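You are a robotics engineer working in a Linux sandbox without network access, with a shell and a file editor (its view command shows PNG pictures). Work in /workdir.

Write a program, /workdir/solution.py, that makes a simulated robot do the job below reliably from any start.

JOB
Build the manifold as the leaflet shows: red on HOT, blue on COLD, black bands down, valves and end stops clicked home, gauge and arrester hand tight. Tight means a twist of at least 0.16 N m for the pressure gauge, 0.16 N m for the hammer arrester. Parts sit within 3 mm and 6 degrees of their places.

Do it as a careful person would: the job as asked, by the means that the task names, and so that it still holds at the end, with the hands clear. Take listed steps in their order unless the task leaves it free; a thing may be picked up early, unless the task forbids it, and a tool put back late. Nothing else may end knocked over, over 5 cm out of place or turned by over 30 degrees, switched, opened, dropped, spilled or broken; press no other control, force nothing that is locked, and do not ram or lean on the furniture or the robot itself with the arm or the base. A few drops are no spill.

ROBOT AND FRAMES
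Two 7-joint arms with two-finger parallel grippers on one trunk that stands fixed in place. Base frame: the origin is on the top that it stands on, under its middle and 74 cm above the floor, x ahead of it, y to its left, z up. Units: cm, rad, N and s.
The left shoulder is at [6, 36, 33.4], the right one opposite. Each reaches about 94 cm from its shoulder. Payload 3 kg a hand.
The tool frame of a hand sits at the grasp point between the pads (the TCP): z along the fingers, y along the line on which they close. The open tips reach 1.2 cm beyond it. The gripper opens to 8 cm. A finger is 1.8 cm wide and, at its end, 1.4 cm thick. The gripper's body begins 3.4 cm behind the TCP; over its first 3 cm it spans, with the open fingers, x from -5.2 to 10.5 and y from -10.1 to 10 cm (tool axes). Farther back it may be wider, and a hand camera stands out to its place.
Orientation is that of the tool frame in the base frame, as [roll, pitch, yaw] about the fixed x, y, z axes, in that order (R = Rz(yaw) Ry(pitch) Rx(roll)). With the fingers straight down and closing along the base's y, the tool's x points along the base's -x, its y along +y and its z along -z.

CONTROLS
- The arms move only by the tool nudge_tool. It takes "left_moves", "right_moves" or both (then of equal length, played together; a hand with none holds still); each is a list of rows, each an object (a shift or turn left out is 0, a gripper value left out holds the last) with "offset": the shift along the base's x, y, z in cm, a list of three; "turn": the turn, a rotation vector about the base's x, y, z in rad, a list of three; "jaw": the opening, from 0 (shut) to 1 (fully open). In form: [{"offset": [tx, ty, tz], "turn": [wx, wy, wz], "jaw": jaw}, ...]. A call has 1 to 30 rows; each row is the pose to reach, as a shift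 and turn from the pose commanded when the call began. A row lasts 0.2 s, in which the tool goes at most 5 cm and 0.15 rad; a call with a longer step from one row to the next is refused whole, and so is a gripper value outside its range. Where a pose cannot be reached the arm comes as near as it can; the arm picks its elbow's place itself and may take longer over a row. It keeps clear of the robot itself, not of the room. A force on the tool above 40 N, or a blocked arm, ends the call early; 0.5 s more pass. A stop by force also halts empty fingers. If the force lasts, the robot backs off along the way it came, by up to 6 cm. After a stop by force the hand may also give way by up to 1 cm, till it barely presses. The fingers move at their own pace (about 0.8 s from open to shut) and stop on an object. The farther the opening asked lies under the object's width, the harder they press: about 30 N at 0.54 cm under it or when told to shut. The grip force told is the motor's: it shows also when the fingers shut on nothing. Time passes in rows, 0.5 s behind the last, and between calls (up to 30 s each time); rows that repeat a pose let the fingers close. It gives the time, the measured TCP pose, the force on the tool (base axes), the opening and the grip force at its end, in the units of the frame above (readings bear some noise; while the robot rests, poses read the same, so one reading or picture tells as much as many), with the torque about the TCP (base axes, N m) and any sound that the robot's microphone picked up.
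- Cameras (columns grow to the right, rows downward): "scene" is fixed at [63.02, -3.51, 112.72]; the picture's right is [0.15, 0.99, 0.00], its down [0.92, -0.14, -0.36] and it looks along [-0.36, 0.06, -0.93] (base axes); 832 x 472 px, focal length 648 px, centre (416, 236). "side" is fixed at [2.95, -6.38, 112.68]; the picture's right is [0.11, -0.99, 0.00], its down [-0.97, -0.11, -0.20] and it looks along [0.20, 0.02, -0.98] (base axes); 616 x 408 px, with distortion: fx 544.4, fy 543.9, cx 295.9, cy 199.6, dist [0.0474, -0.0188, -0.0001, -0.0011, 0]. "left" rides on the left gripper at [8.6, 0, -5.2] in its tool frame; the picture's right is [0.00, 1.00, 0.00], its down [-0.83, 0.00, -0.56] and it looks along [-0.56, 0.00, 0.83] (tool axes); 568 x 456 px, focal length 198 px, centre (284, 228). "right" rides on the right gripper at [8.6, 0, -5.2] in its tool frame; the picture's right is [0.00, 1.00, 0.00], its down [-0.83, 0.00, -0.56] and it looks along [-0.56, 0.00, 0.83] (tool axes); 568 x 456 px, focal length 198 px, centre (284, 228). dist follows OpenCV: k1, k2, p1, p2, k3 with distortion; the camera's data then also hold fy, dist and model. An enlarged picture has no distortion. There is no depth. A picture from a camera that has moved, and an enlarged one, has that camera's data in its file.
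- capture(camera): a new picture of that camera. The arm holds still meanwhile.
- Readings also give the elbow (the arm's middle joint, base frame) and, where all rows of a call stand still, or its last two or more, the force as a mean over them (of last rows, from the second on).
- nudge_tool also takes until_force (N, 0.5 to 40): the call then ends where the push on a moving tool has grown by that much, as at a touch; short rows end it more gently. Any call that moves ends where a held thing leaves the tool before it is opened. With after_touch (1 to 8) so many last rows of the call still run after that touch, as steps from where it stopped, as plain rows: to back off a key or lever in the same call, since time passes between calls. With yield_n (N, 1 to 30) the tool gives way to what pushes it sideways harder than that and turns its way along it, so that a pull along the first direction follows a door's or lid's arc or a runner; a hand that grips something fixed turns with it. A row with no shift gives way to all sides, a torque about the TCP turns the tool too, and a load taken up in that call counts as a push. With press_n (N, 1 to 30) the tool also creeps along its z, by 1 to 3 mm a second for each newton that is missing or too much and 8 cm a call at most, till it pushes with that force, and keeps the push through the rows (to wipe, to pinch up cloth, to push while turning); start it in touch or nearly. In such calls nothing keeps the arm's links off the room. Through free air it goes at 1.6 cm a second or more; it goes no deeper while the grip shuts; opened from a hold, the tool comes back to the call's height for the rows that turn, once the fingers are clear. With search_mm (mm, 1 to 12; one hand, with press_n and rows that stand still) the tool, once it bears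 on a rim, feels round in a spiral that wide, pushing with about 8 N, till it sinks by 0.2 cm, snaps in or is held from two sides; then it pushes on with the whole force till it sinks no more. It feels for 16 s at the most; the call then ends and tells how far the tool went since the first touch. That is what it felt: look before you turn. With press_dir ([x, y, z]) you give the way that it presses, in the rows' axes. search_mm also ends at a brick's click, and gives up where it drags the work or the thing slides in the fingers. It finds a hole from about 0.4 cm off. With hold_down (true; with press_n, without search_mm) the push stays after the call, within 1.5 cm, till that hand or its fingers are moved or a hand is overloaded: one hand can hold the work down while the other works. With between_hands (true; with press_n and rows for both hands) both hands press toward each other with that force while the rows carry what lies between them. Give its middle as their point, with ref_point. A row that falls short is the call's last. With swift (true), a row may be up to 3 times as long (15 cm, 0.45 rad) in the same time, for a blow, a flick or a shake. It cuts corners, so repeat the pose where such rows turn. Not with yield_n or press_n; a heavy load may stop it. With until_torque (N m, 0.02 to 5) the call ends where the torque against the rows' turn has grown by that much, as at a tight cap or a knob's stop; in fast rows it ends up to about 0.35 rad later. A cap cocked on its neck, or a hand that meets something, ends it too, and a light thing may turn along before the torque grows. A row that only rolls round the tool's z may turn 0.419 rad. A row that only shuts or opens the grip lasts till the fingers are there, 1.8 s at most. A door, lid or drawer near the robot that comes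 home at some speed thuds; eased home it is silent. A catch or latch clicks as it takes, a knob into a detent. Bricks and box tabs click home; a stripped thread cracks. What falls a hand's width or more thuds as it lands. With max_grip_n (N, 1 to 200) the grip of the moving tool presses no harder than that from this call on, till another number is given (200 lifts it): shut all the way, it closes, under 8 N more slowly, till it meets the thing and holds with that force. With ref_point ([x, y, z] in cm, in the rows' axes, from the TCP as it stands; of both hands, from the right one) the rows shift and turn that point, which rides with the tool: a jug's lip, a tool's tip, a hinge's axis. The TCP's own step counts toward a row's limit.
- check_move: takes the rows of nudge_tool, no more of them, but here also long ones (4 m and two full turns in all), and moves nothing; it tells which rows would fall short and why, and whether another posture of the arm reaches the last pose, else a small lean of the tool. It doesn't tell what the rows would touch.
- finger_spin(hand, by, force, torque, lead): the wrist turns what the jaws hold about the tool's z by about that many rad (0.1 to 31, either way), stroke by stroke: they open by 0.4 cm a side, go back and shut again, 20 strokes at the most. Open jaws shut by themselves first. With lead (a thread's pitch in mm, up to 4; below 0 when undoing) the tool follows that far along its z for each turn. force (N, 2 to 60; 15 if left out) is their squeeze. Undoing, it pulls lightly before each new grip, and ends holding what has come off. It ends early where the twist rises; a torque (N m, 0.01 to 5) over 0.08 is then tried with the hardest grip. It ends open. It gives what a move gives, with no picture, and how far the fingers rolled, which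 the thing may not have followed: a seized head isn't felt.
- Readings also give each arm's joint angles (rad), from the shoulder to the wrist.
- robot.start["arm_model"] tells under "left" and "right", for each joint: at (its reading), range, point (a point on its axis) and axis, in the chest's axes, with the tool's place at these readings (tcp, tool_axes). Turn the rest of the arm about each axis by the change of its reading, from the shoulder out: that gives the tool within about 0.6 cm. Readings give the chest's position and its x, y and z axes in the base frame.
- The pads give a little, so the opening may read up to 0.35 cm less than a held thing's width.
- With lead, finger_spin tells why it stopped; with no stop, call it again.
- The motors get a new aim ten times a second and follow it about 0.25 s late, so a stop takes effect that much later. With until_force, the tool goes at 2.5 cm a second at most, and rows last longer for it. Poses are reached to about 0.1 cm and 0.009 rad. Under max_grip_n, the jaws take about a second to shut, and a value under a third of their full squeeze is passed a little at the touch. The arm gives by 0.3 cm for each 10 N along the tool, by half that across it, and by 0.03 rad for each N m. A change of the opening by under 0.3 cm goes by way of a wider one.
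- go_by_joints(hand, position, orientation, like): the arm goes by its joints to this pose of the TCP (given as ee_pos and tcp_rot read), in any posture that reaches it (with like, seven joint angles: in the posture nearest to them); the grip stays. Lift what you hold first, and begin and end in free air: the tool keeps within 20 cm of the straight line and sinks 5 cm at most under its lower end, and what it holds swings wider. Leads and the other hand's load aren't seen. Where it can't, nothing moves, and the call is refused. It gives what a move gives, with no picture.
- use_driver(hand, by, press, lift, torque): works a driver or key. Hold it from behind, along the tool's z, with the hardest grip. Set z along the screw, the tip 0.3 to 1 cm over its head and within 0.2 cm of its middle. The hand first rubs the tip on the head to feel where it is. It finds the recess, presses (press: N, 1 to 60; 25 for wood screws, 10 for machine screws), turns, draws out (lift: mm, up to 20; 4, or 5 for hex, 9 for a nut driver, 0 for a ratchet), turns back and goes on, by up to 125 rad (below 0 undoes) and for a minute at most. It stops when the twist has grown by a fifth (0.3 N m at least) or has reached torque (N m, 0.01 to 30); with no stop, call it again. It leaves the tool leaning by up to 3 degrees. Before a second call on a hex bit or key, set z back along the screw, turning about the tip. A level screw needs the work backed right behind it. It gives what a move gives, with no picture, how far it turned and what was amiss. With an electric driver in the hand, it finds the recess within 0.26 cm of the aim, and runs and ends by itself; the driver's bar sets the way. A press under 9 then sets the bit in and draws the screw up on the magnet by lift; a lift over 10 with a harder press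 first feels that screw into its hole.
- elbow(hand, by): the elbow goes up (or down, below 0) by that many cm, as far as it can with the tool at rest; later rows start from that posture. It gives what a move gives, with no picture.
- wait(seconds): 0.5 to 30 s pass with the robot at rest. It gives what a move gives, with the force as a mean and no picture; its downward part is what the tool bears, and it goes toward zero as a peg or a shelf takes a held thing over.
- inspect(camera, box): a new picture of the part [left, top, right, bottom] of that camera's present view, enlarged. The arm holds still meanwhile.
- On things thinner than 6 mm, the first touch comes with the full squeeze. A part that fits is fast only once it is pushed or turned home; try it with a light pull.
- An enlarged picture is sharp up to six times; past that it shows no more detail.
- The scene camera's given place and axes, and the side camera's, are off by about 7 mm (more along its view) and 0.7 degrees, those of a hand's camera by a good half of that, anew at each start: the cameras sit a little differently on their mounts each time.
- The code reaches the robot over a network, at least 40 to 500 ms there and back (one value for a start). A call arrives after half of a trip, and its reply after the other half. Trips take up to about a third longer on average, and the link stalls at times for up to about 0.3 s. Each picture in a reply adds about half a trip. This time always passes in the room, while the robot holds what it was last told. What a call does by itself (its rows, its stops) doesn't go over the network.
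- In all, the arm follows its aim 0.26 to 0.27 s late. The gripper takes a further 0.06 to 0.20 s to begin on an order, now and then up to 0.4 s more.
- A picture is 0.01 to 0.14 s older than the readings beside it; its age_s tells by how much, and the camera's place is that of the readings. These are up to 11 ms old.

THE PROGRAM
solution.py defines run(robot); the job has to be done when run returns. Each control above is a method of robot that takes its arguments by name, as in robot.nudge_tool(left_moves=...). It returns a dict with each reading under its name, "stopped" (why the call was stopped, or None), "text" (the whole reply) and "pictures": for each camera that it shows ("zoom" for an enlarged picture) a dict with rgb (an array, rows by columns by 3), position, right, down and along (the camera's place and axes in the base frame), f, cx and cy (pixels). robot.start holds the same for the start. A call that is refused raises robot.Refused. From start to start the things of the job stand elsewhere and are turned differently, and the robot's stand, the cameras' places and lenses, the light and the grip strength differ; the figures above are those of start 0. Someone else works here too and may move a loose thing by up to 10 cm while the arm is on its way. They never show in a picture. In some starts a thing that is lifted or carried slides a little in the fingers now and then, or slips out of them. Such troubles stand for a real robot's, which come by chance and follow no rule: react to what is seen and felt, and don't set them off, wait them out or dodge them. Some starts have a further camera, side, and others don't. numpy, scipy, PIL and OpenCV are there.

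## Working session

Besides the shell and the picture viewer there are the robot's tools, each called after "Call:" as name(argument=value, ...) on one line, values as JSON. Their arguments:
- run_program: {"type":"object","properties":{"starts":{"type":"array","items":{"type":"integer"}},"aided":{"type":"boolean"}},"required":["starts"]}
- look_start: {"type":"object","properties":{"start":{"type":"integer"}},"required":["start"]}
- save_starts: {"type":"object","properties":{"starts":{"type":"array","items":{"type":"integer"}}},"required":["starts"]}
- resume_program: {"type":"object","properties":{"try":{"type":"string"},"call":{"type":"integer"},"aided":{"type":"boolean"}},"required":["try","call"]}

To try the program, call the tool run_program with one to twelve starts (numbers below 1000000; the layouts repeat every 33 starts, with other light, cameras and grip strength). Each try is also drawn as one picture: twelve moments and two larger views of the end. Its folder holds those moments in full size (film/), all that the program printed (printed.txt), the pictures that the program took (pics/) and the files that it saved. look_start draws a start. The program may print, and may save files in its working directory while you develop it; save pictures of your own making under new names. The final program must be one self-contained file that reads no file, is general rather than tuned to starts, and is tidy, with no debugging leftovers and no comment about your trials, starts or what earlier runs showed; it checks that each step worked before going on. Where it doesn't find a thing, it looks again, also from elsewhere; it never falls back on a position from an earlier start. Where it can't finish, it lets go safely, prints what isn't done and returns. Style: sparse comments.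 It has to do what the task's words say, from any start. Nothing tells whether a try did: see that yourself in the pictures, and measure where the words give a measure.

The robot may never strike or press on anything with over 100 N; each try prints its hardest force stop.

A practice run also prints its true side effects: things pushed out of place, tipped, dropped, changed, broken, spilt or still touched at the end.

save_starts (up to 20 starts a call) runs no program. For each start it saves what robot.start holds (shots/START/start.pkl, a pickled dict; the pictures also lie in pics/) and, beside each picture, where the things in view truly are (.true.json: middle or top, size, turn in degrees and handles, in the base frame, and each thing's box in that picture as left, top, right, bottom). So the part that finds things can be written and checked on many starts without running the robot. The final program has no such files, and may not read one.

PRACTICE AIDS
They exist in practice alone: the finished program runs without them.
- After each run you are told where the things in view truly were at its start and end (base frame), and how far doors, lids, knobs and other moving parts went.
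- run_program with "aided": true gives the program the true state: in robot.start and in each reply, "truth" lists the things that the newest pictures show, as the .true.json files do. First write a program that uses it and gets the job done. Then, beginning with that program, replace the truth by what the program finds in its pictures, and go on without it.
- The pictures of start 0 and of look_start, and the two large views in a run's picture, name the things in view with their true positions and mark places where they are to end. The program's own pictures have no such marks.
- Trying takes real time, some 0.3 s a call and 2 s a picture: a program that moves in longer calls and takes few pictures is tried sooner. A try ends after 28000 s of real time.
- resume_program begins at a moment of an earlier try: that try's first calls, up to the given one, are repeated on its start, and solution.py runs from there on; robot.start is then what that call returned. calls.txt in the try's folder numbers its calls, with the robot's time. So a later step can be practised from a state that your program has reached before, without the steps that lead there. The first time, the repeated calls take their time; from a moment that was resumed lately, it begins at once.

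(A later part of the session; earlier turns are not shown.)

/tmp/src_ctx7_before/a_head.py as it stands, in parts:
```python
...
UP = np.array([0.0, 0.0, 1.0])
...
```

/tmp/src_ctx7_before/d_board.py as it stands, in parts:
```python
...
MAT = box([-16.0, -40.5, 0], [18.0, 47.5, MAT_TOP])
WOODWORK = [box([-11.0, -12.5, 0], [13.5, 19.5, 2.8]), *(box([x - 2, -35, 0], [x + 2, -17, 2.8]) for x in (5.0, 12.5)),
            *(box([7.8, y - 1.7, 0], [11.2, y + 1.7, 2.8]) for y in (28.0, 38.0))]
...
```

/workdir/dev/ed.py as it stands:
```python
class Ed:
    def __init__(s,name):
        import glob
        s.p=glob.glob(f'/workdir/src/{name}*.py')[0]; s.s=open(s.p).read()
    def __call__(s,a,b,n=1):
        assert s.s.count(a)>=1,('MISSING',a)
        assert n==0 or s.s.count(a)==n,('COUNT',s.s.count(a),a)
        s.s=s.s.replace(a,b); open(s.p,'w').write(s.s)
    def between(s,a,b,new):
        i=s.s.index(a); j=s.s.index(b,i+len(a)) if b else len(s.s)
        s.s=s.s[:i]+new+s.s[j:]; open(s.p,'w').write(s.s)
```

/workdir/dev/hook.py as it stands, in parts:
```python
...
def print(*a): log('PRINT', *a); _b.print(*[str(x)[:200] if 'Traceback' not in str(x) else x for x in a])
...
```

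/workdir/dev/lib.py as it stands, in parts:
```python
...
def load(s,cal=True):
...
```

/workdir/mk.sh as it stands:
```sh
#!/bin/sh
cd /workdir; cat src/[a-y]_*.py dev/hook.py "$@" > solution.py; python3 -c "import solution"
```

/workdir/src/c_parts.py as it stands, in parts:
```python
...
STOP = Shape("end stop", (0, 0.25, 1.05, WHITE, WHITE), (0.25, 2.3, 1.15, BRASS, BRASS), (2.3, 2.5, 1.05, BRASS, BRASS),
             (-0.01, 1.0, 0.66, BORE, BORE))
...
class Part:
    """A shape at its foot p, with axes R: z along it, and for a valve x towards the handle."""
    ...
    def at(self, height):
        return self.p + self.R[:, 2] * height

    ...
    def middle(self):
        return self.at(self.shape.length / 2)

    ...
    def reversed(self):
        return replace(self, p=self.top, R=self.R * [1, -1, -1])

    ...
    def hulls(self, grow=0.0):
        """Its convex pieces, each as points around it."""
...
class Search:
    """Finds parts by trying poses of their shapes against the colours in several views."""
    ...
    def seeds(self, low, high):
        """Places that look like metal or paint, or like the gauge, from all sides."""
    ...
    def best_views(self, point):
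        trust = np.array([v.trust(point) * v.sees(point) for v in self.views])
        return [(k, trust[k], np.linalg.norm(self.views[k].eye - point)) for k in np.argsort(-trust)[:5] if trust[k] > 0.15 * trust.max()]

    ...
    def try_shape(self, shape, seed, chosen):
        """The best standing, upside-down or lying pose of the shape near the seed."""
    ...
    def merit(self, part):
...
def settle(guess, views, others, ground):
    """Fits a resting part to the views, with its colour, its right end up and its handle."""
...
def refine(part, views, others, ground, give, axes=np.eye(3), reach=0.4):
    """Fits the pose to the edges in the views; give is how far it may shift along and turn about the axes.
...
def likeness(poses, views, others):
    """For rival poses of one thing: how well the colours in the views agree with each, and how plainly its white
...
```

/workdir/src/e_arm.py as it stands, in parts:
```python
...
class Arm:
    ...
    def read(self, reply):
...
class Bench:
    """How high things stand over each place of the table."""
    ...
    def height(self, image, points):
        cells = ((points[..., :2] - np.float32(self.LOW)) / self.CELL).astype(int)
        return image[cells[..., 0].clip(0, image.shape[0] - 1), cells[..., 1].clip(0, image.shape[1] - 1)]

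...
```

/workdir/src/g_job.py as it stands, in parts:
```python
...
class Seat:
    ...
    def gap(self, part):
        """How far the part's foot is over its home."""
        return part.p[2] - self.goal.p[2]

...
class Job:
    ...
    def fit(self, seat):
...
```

View /workdir/v/a.png

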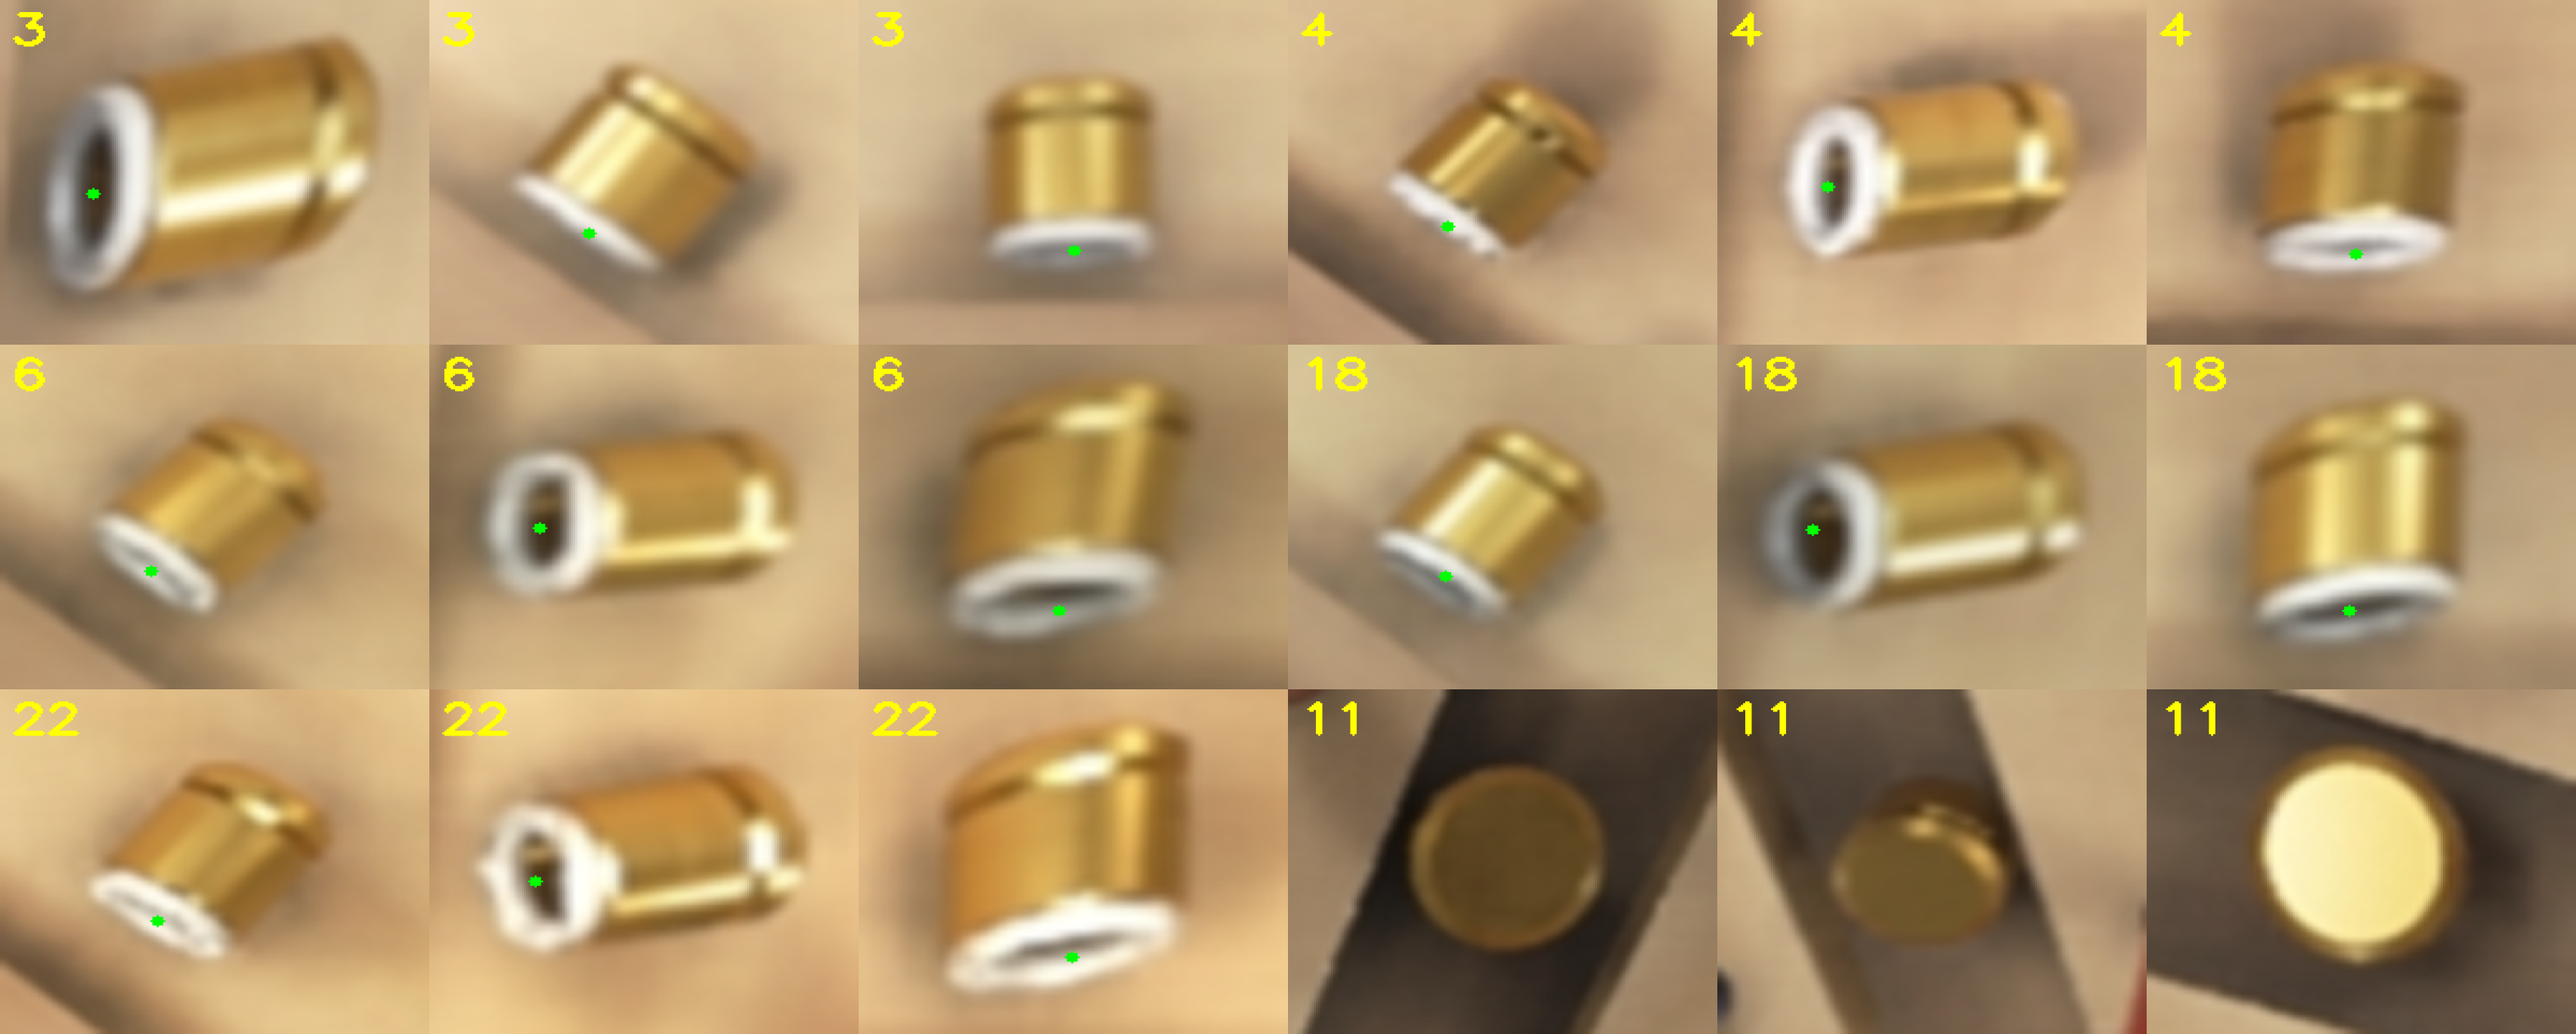

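```bash
cd /workdir; cat > /tmp/s.py <<'E'
exec(open('/workdir/dev/lib.py').read())
d,cams,vs,b=load(11); G=Bench([b.at(h) for h in(MAT,*WOODWORK)])
S=Search(vs,b.hulls(),G); pt=np.array([41,-22,2.2])
sd=S.seeds(pt[:2]-8,pt[:2]+8); print([s.round(1) for s in sd])
for s in sd:
    if np.linalg.norm((s-pt)[:2])<3:
        ch=S.best_views(s)
        for i in range(4):
            p=S.try_shape(STOP,s,ch); m=S.merit(p); f=settle(p,[vs[k] for k,_,_ in ch],[],G); print(p.p.round(2),p.R[:,2].round(2),round(p.match,2),round(m,2),'->',f.p.round(2),f.R[:,2].round(2),f.match)
E
python3 /tmp/s.py
```

```text
[array([ 37.4, -20.4,   5.8], dtype=float32), array([ 45. , -27.6,   5.8], dtype=float32), array([ 45. , -20.4,   5.8], dtype=float32), array([ 41. , -21.6,   1.5], dtype=float32), array([ 37.4, -27.6,   5.8], dtype=float32)]
[ 42.28 -22.33   1.63] [-0.82  0.25  0.51] 0.48 2.55 -> [ 42.55 -22.32   1.72] [-0.8   0.18  0.58] 0.5214723926380368
[ 41.12 -23.01   1.58] [-0.18  0.87  0.45] 0.51 2.59 -> [ 40.78 -20.39   2.17] [ 0.16 -0.92 -0.36] 0.4832904884318766
[ 40.98 -22.04   0.94] [0. 0. 1.] 0.56 2.43 -> [ 41.04 -21.97   0.87] [-0. -0.  1.] 0.7819548872180451
[ 41.25 -22.98   1.56] [-0.17  0.81  0.56] 0.49 2.53 -> [ 41.17 -22.73   1.11] [-0.16  0.9   0.41] 0.5464190981432361
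```

```bash
cd /workdir; cat > /tmp/e.py <<'E'
exec(open('/workdir/dev/ed.py').read())
e=Ed('c_')
e('''        poses.append(Part(STOP, guess.middle - UP * STOP.length / 2, np.eye(3)))
''','''        heights = guess.middle[2] - STOP.length / 2, ground.height(ground.bare, guess.middle)
        poses += [Part(STOP, np.r_[guess.middle[:2], z], np.eye(3)) for z in heights]
''')
E
python3 /tmp/e.py; python3 /tmp/s.py; timeout 500 python3 dev/t_ref.py 3 11 12 18 19 2>&1 | cut -c1-260
```

```text
[array([ 37.4, -20.4,   5.8], dtype=float32), array([ 45. , -27.6,   5.8], dtype=float32), array([ 45. , -20.4,   5.8], dtype=float32), array([ 41. , -21.6,   1.5], dtype=float32), array([ 37.4, -27.6,   5.8], dtype=float32)]
[ 42.28 -22.33   1.63] [-0.82  0.25  0.51] 0.48 2.55 -> [ 42.55 -22.32   1.72] [-0.8   0.18  0.58] 0.5214723926380368
[ 41.12 -23.01   1.58] [-0.18  0.87  0.45] 0.51 2.59 -> [ 40.78 -20.39   2.17] [ 0.16 -0.92 -0.36] 0.4832904884318766
[ 40.98 -22.04   0.94] [0. 0. 1.] 0.56 2.43 -> [ 41.04 -21.97   0.87] [-0. -0.  1.] 0.7819548872180451
[ 41.25 -22.98   1.56] [-0.17  0.81  0.56] 0.49 2.53 -> [ 41.17 -22.73   1.11] [-0.16  0.9   0.41] 0.5464190981432361
3 43 12.8 [1, 1, 6, 6, 6] | gau [46.5 29.3  3.4] [-0.02  1.    0.02] 0.81| end [ 20.7 -32.3   1. ] [-1.   -0.02  0.02] 0.68
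11 34 8.2 [1, 1, 6, 6, 5] 
  MISS push-fit end stop [ 41.  -22.    2.2]
12 39 8.3 [1, 1, 6, 6, 6] | gau [49.3 19.8  1.1] [0.85 0.05 0.53] 0.68
18 49 7.9 [1, 1, 6, 6, 6] | arr [51.1 38.2  1.5] [ 1.   -0.04 -0.02] 0.88| end [ 15.3 -21.6   0.9] [-0.99 -0.04  0.17] 0.55
19 41 9.8 [1, 1, 6, 6, 6] 
riser [ 0.018  0.016 -0.208  0.     0.905] [0.014 0.028 0.061 0.    0.046] [0.045 0.084 0.382 0.   ] 0.7975
valve [ 0.016  0.023  0.024 -0.21   0.784] [0.038 0.026 0.056 0.817 0.054] [0.105 0.083 0.136 2.183] 0.6763754045307443
end stop [-0.01   0.016 -0.036  0.     0.782] [0.057 0.035 0.108 0.    0.084] [0.198 0.076 0.336 0.   ] 0.5509090909090909
```

```bash
cd /workdir; cat >> /tmp/s.py <<'E'
            views=[vs[k] for k,_,_ in ch]
            poses=[p,p.reversed()]+[Part(STOP, np.r_[p.middle[:2], z], np.eye(3)) for z in (p.middle[2]-1.25,G.height(G.bare,p.middle))]
            fits=[refine(q,views,[],G,(1,1,1,*[0.015 if q.standing else 0.2]*3)) for q in poses]
            L,C=likeness(fits,views,[])
            for f,l,c in zip(fits,L,C): print('     ',f.p.round(2),f.R[:,2].round(2),'m%.2f L%.2f c%.2f gap %.2f'%(f.match,l,c,f.gap(G)))
E
python3 /tmp/s.py | head -12; grep -n "WOODWORK\|^MAT\|^TABLE\|^TRAY" src/d_board.py | head
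```

```text
[array([ 37.4, -20.4,   5.8], dtype=float32), array([ 45. , -27.6,   5.8], dtype=float32), array([ 45. , -20.4,   5.8], dtype=float32), array([ 41. , -21.6,   1.5], dtype=float32), array([ 37.4, -27.6,   5.8], dtype=float32)]
[ 42.28 -22.33   1.63] [-0.82  0.25  0.51] 0.48 2.55 -> [ 42.55 -22.32   1.72] [-0.8   0.18  0.58] 0.5214723926380368
      [ 42.55 -22.32   1.72] [-0.8   0.18  0.58] m0.52 L0.46 c-0.00 gap -1.06
      [ 40.55 -21.86   3.15] [ 0.81 -0.19 -0.56] m0.36 L0.20 c0.00 gap -1.04
      [ 41.04 -21.97   0.87] [-0. -0.  1.] m0.79 L0.53 c-0.00 gap -1.93
      [ 41.04 -21.97   0.87] [-0. -0.  1.] m0.78 L0.53 c-0.00 gap -1.93
[ 41.12 -23.01   1.58] [-0.18  0.87  0.45] 0.51 2.59 -> [ 40.78 -20.39   2.17] [ 0.16 -0.92 -0.36] 0.4832904884318766
      [ 41.18 -22.73   1.14] [-0.16  0.91  0.39] m0.52 L0.51 c-0.00 gap -1.35
      [ 40.78 -20.39   2.17] [ 0.16 -0.92 -0.36] m0.48 L0.51 c-0.00 gap -1.31
      [ 41.04 -21.96   0.87] [-0. -0.  1.] m0.78 L0.56 c-0.00 gap -1.93
      [ 41.04 -21.96   0.87] [-0. -0.  1.] m0.78 L0.56 c-0.00 gap -1.93
[ 40.98 -22.04   0.94] [0. 0. 1.] 0.56 2.43 -> [ 41.04 -21.97   0.87] [-0. -0.  1.] 0.7819548872180451
8:MAT = box([-16.0, -40.5, 0], [18.0, 47.5, MAT_TOP])
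9:WOODWORK = [box([-11.0, -12.5, 0], [13.5, 19.5, 2.8]), *(box([x - 2, -35, 0], [x + 2, -17, 2.8]) for x in (5.0, 12.5)),
11:TRAY = [box([-26, 49.9, 0], [35, 90, 5.3]), box([-26, 51.5, 0], [35, 90, 9.5])]
12:TABLE = box([-26, -40.5, 0], [32, 49, 0])
```

```bash
cd /workdir; cat > /tmp/e.py <<'E'
exec(open('/workdir/dev/ed.py').read())
e=Ed('c_')
e("sunk = [max(-fit.gap(ground) - fit.shape.sunk - 0.25, 0) for fit in fits]","sunk = [max(-fit.gaps(ground)[1] - fit.shape.sunk - 0.25, 0) for fit in fits]")
e('''    def gap(self, ground):
        points = np.concatenate(self.hulls())
        return (points[:, 2] - ground.height(ground.tight, points)).min()
''','''    def gaps(self, ground):
        """How far it is over the ground where it comes nearest, and over the lowest ground under it."""
        points = np.concatenate(self.hulls())
        return (points[:, 2] - ground.height(ground.tight, points)).min(), points[:, 2].min() - ground.height(ground.bare, points).min()
''')
e=Ed('g_')
e("part.gap(self.ground) < 1.0","part.gaps(self.ground)[0] < 1.0")
E
python3 /tmp/e.py; ./mk.sh; timeout 500 python3 dev/t_ref.py 3 4 6 11 12 18 19 22 2>&1 | cut -c1-260
```

```text
3 43 11.2 [1, 1, 6, 6, 6] | gau [46.5 29.3  3.4] [-0.02  1.    0.02] 0.81| end [ 20.7 -32.3   1. ] [-1.   -0.02  0.02] 0.68
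4 40 10.3 [1, 1, 6, 6, 6] | end [ 19.7 -23.2   1.1] [-1.   -0.   -0.02] 0.66
6 43 9.5 [1, 1, 6, 6, 6] | end [ 15.1 -17.4   1.2] [-1.    0.06 -0.04] 0.68
11 34 8.5 [1, 1, 6, 6, 6] 
12 39 9.6 [1, 1, 6, 6, 6] | gau [49.3 19.8  1.1] [0.85 0.05 0.53] 0.68
18 49 9.2 [1, 1, 6, 6, 6] | arr [51.1 38.2  1.5] [ 1.   -0.04 -0.02] 0.88| end [ 15.3 -21.6   0.9] [-0.99 -0.04  0.17] 0.55
19 41 7.1 [1, 1, 6, 6, 6] 
22 50 10.0 [1, 1, 6, 6, 6] | end [ 14.7 -16.9   1.1] [-1.   -0.06 -0.02] 0.66
riser [ 0.014  0.021 -0.202  0.     0.909] [0.016 0.024 0.056 0.    0.043] [0.045 0.084 0.382 0.   ] 0.7975
valve [ 0.013  0.018  0.016 -0.023  0.791] [0.036 0.026 0.051 0.997 0.047] [0.108 0.083 0.136 2.375] 0.6763754045307443
end stop [-0.009  0.012 -0.048  0.     0.773] [0.05  0.037 0.104 0.    0.089] [0.198 0.076 0.336 0.   ] 0.5509090909090909
```

```bash
cd /workdir; (timeout 570 python3 dev/dry.py 3 4 6 > /tmp/d1.txt 2>&1 &) ; timeout 570 python3 dev/dry.py 18 22 11 > /tmp/d2.txt 2>&1; sleep 20; cat /tmp/d1.txt /tmp/d2.txt | cut -c1-230
```

```text
   gau(46.4,32.1,3.4 ax -0.0,1.0,0.0) l 9.6 (-1.55, -0.5) 0.5,0.0,0.3 mg 9.00 -> in gauge on COLD (-0.41, 1.05)
   end(19.5,-32.4,1.1 ax -1.0,-0.0,0.0) r 35.6 (-0.18, 0.75) -0.5,-1.2,1.0 mg 0.17 -> put 33.5,-38.0,2.0 0.0,-1.0,0.0 (1.57, 0.73)
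   end(33.5,-38.0,2.0 ax 0.0,-1.0,0.0) r 5.2 (-1.57, 0.95) -0.6,-0.0,0.0 mg 7.36 -> in end stop 3 on COLD (2.01, -0.62)
3 ok 354 calls 36 s
   end(18.4,-23.2,1.0 ax -1.0,-0.0,-0.0) l 23.6 (-3.14, -0.2) -0.0,-0.0,0.7 mg 0.51 -> put 29.5,-24.0,2.0 1.0,-0.0,0.0 (0.0, -0.22)
   end(29.5,-24.0,2.0 ax 1.0,-0.0,0.0) r 7.4 (0.0, 0.8) -0.7,0.0,0.0 mg 12.75 -> in end stop 3 on COLD (2.37, -0.77)
4 ok 336 calls 32 s
   end(13.9,-17.3,1.2 ax -1.0,0.1,-0.0) l 25.6 (3.08, -0.05) -0.7,0.6,0.7 mg 0.32 -> put 26.5,-24.0,2.0 1.0,-0.0,-0.0 (0.0, 0.0)
   end(26.5,-24.0,2.0 ax 1.0,-0.0,-0.0) r 7.5 (0.0, 0.8) -0.8,0.0,0.0 mg 10.20 -> in end stop 3 on COLD (2.31, -0.77)
6 ok 342 calls 33 s
 -> put 12.5,2.0,1.2  (2.88, 0.0)
   end(14.1,-21.6,1.1 ax -1.0,-0.0,0.2) l 25.3 (0.04, 0.65) 0.5,-0.0,1.0 mg 0.23 -> put 46.5,42.0,2.0 -0.3,-1.0,-0.0 (1.31, 0.15)
   gau(46.5,29.1,3.6) l 1.5 (-0.96, 0.0) 0.0,-0.0,0.0 mg 9.00 -> in gauge on COLD (-1.34, 0.0)
   arr(56.1,38.0,1.4 ax 1.0,-0.0,-0.0) l 21.8 (-0.04, 0.05) -3.0,-0.0,0.6 mg 9.00 -> put 58.5,36.0,1.4 0.5,-0.9,0.0 (-1.05, 0.03)
   arr(58.5,36.0,1.4 ax 0.5,-0.9,0.0) l 19.6 (-1.05, 0.05) -1.5,0.0,-0.1 mg 9.00 -> put 58.5,38.0,1.4 0.5,0.9,0.0 (1.05, 0.0)
   arr(58.5,38.0,1.4 ax 0.5,0.9,0.0) l 11.5 (1.05, 0.5) -3.4,-0.0,-1.1 mg 9.00 -> in arrester on HOT (-1.68, -1.07)
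   end(46.5,42.0,2.0 ax -0.3,-1.0,-0.0) l 11.7 (-1.83, 0.5) -0.5,0.0,0.3 mg 9.00 -> in end stop 3 on COLD (0.58, -1.07)
18 ok 400 calls 43 s
   end(13.5,-17.0,1.1 ax -1.0,-0.1,-0.0) l 23.4 (-3.08, -0.05) -0.8,0.0,1.0 mg 0.31 -> put 26.5,-24.0,2.0 1.0,-0.0,-0.0 (0.0, 0.0)
   end(26.5,-24.0,2.0 ax 1.0,-0.0,-0.0) r 7.5 (0.0, 0.8) -0.8,0.0,0.0 mg 10.19 -> in end stop 3 on COLD (2.35, -0.77)
22 ok 341 calls 32 s
11 ok 324 calls 25 s
```

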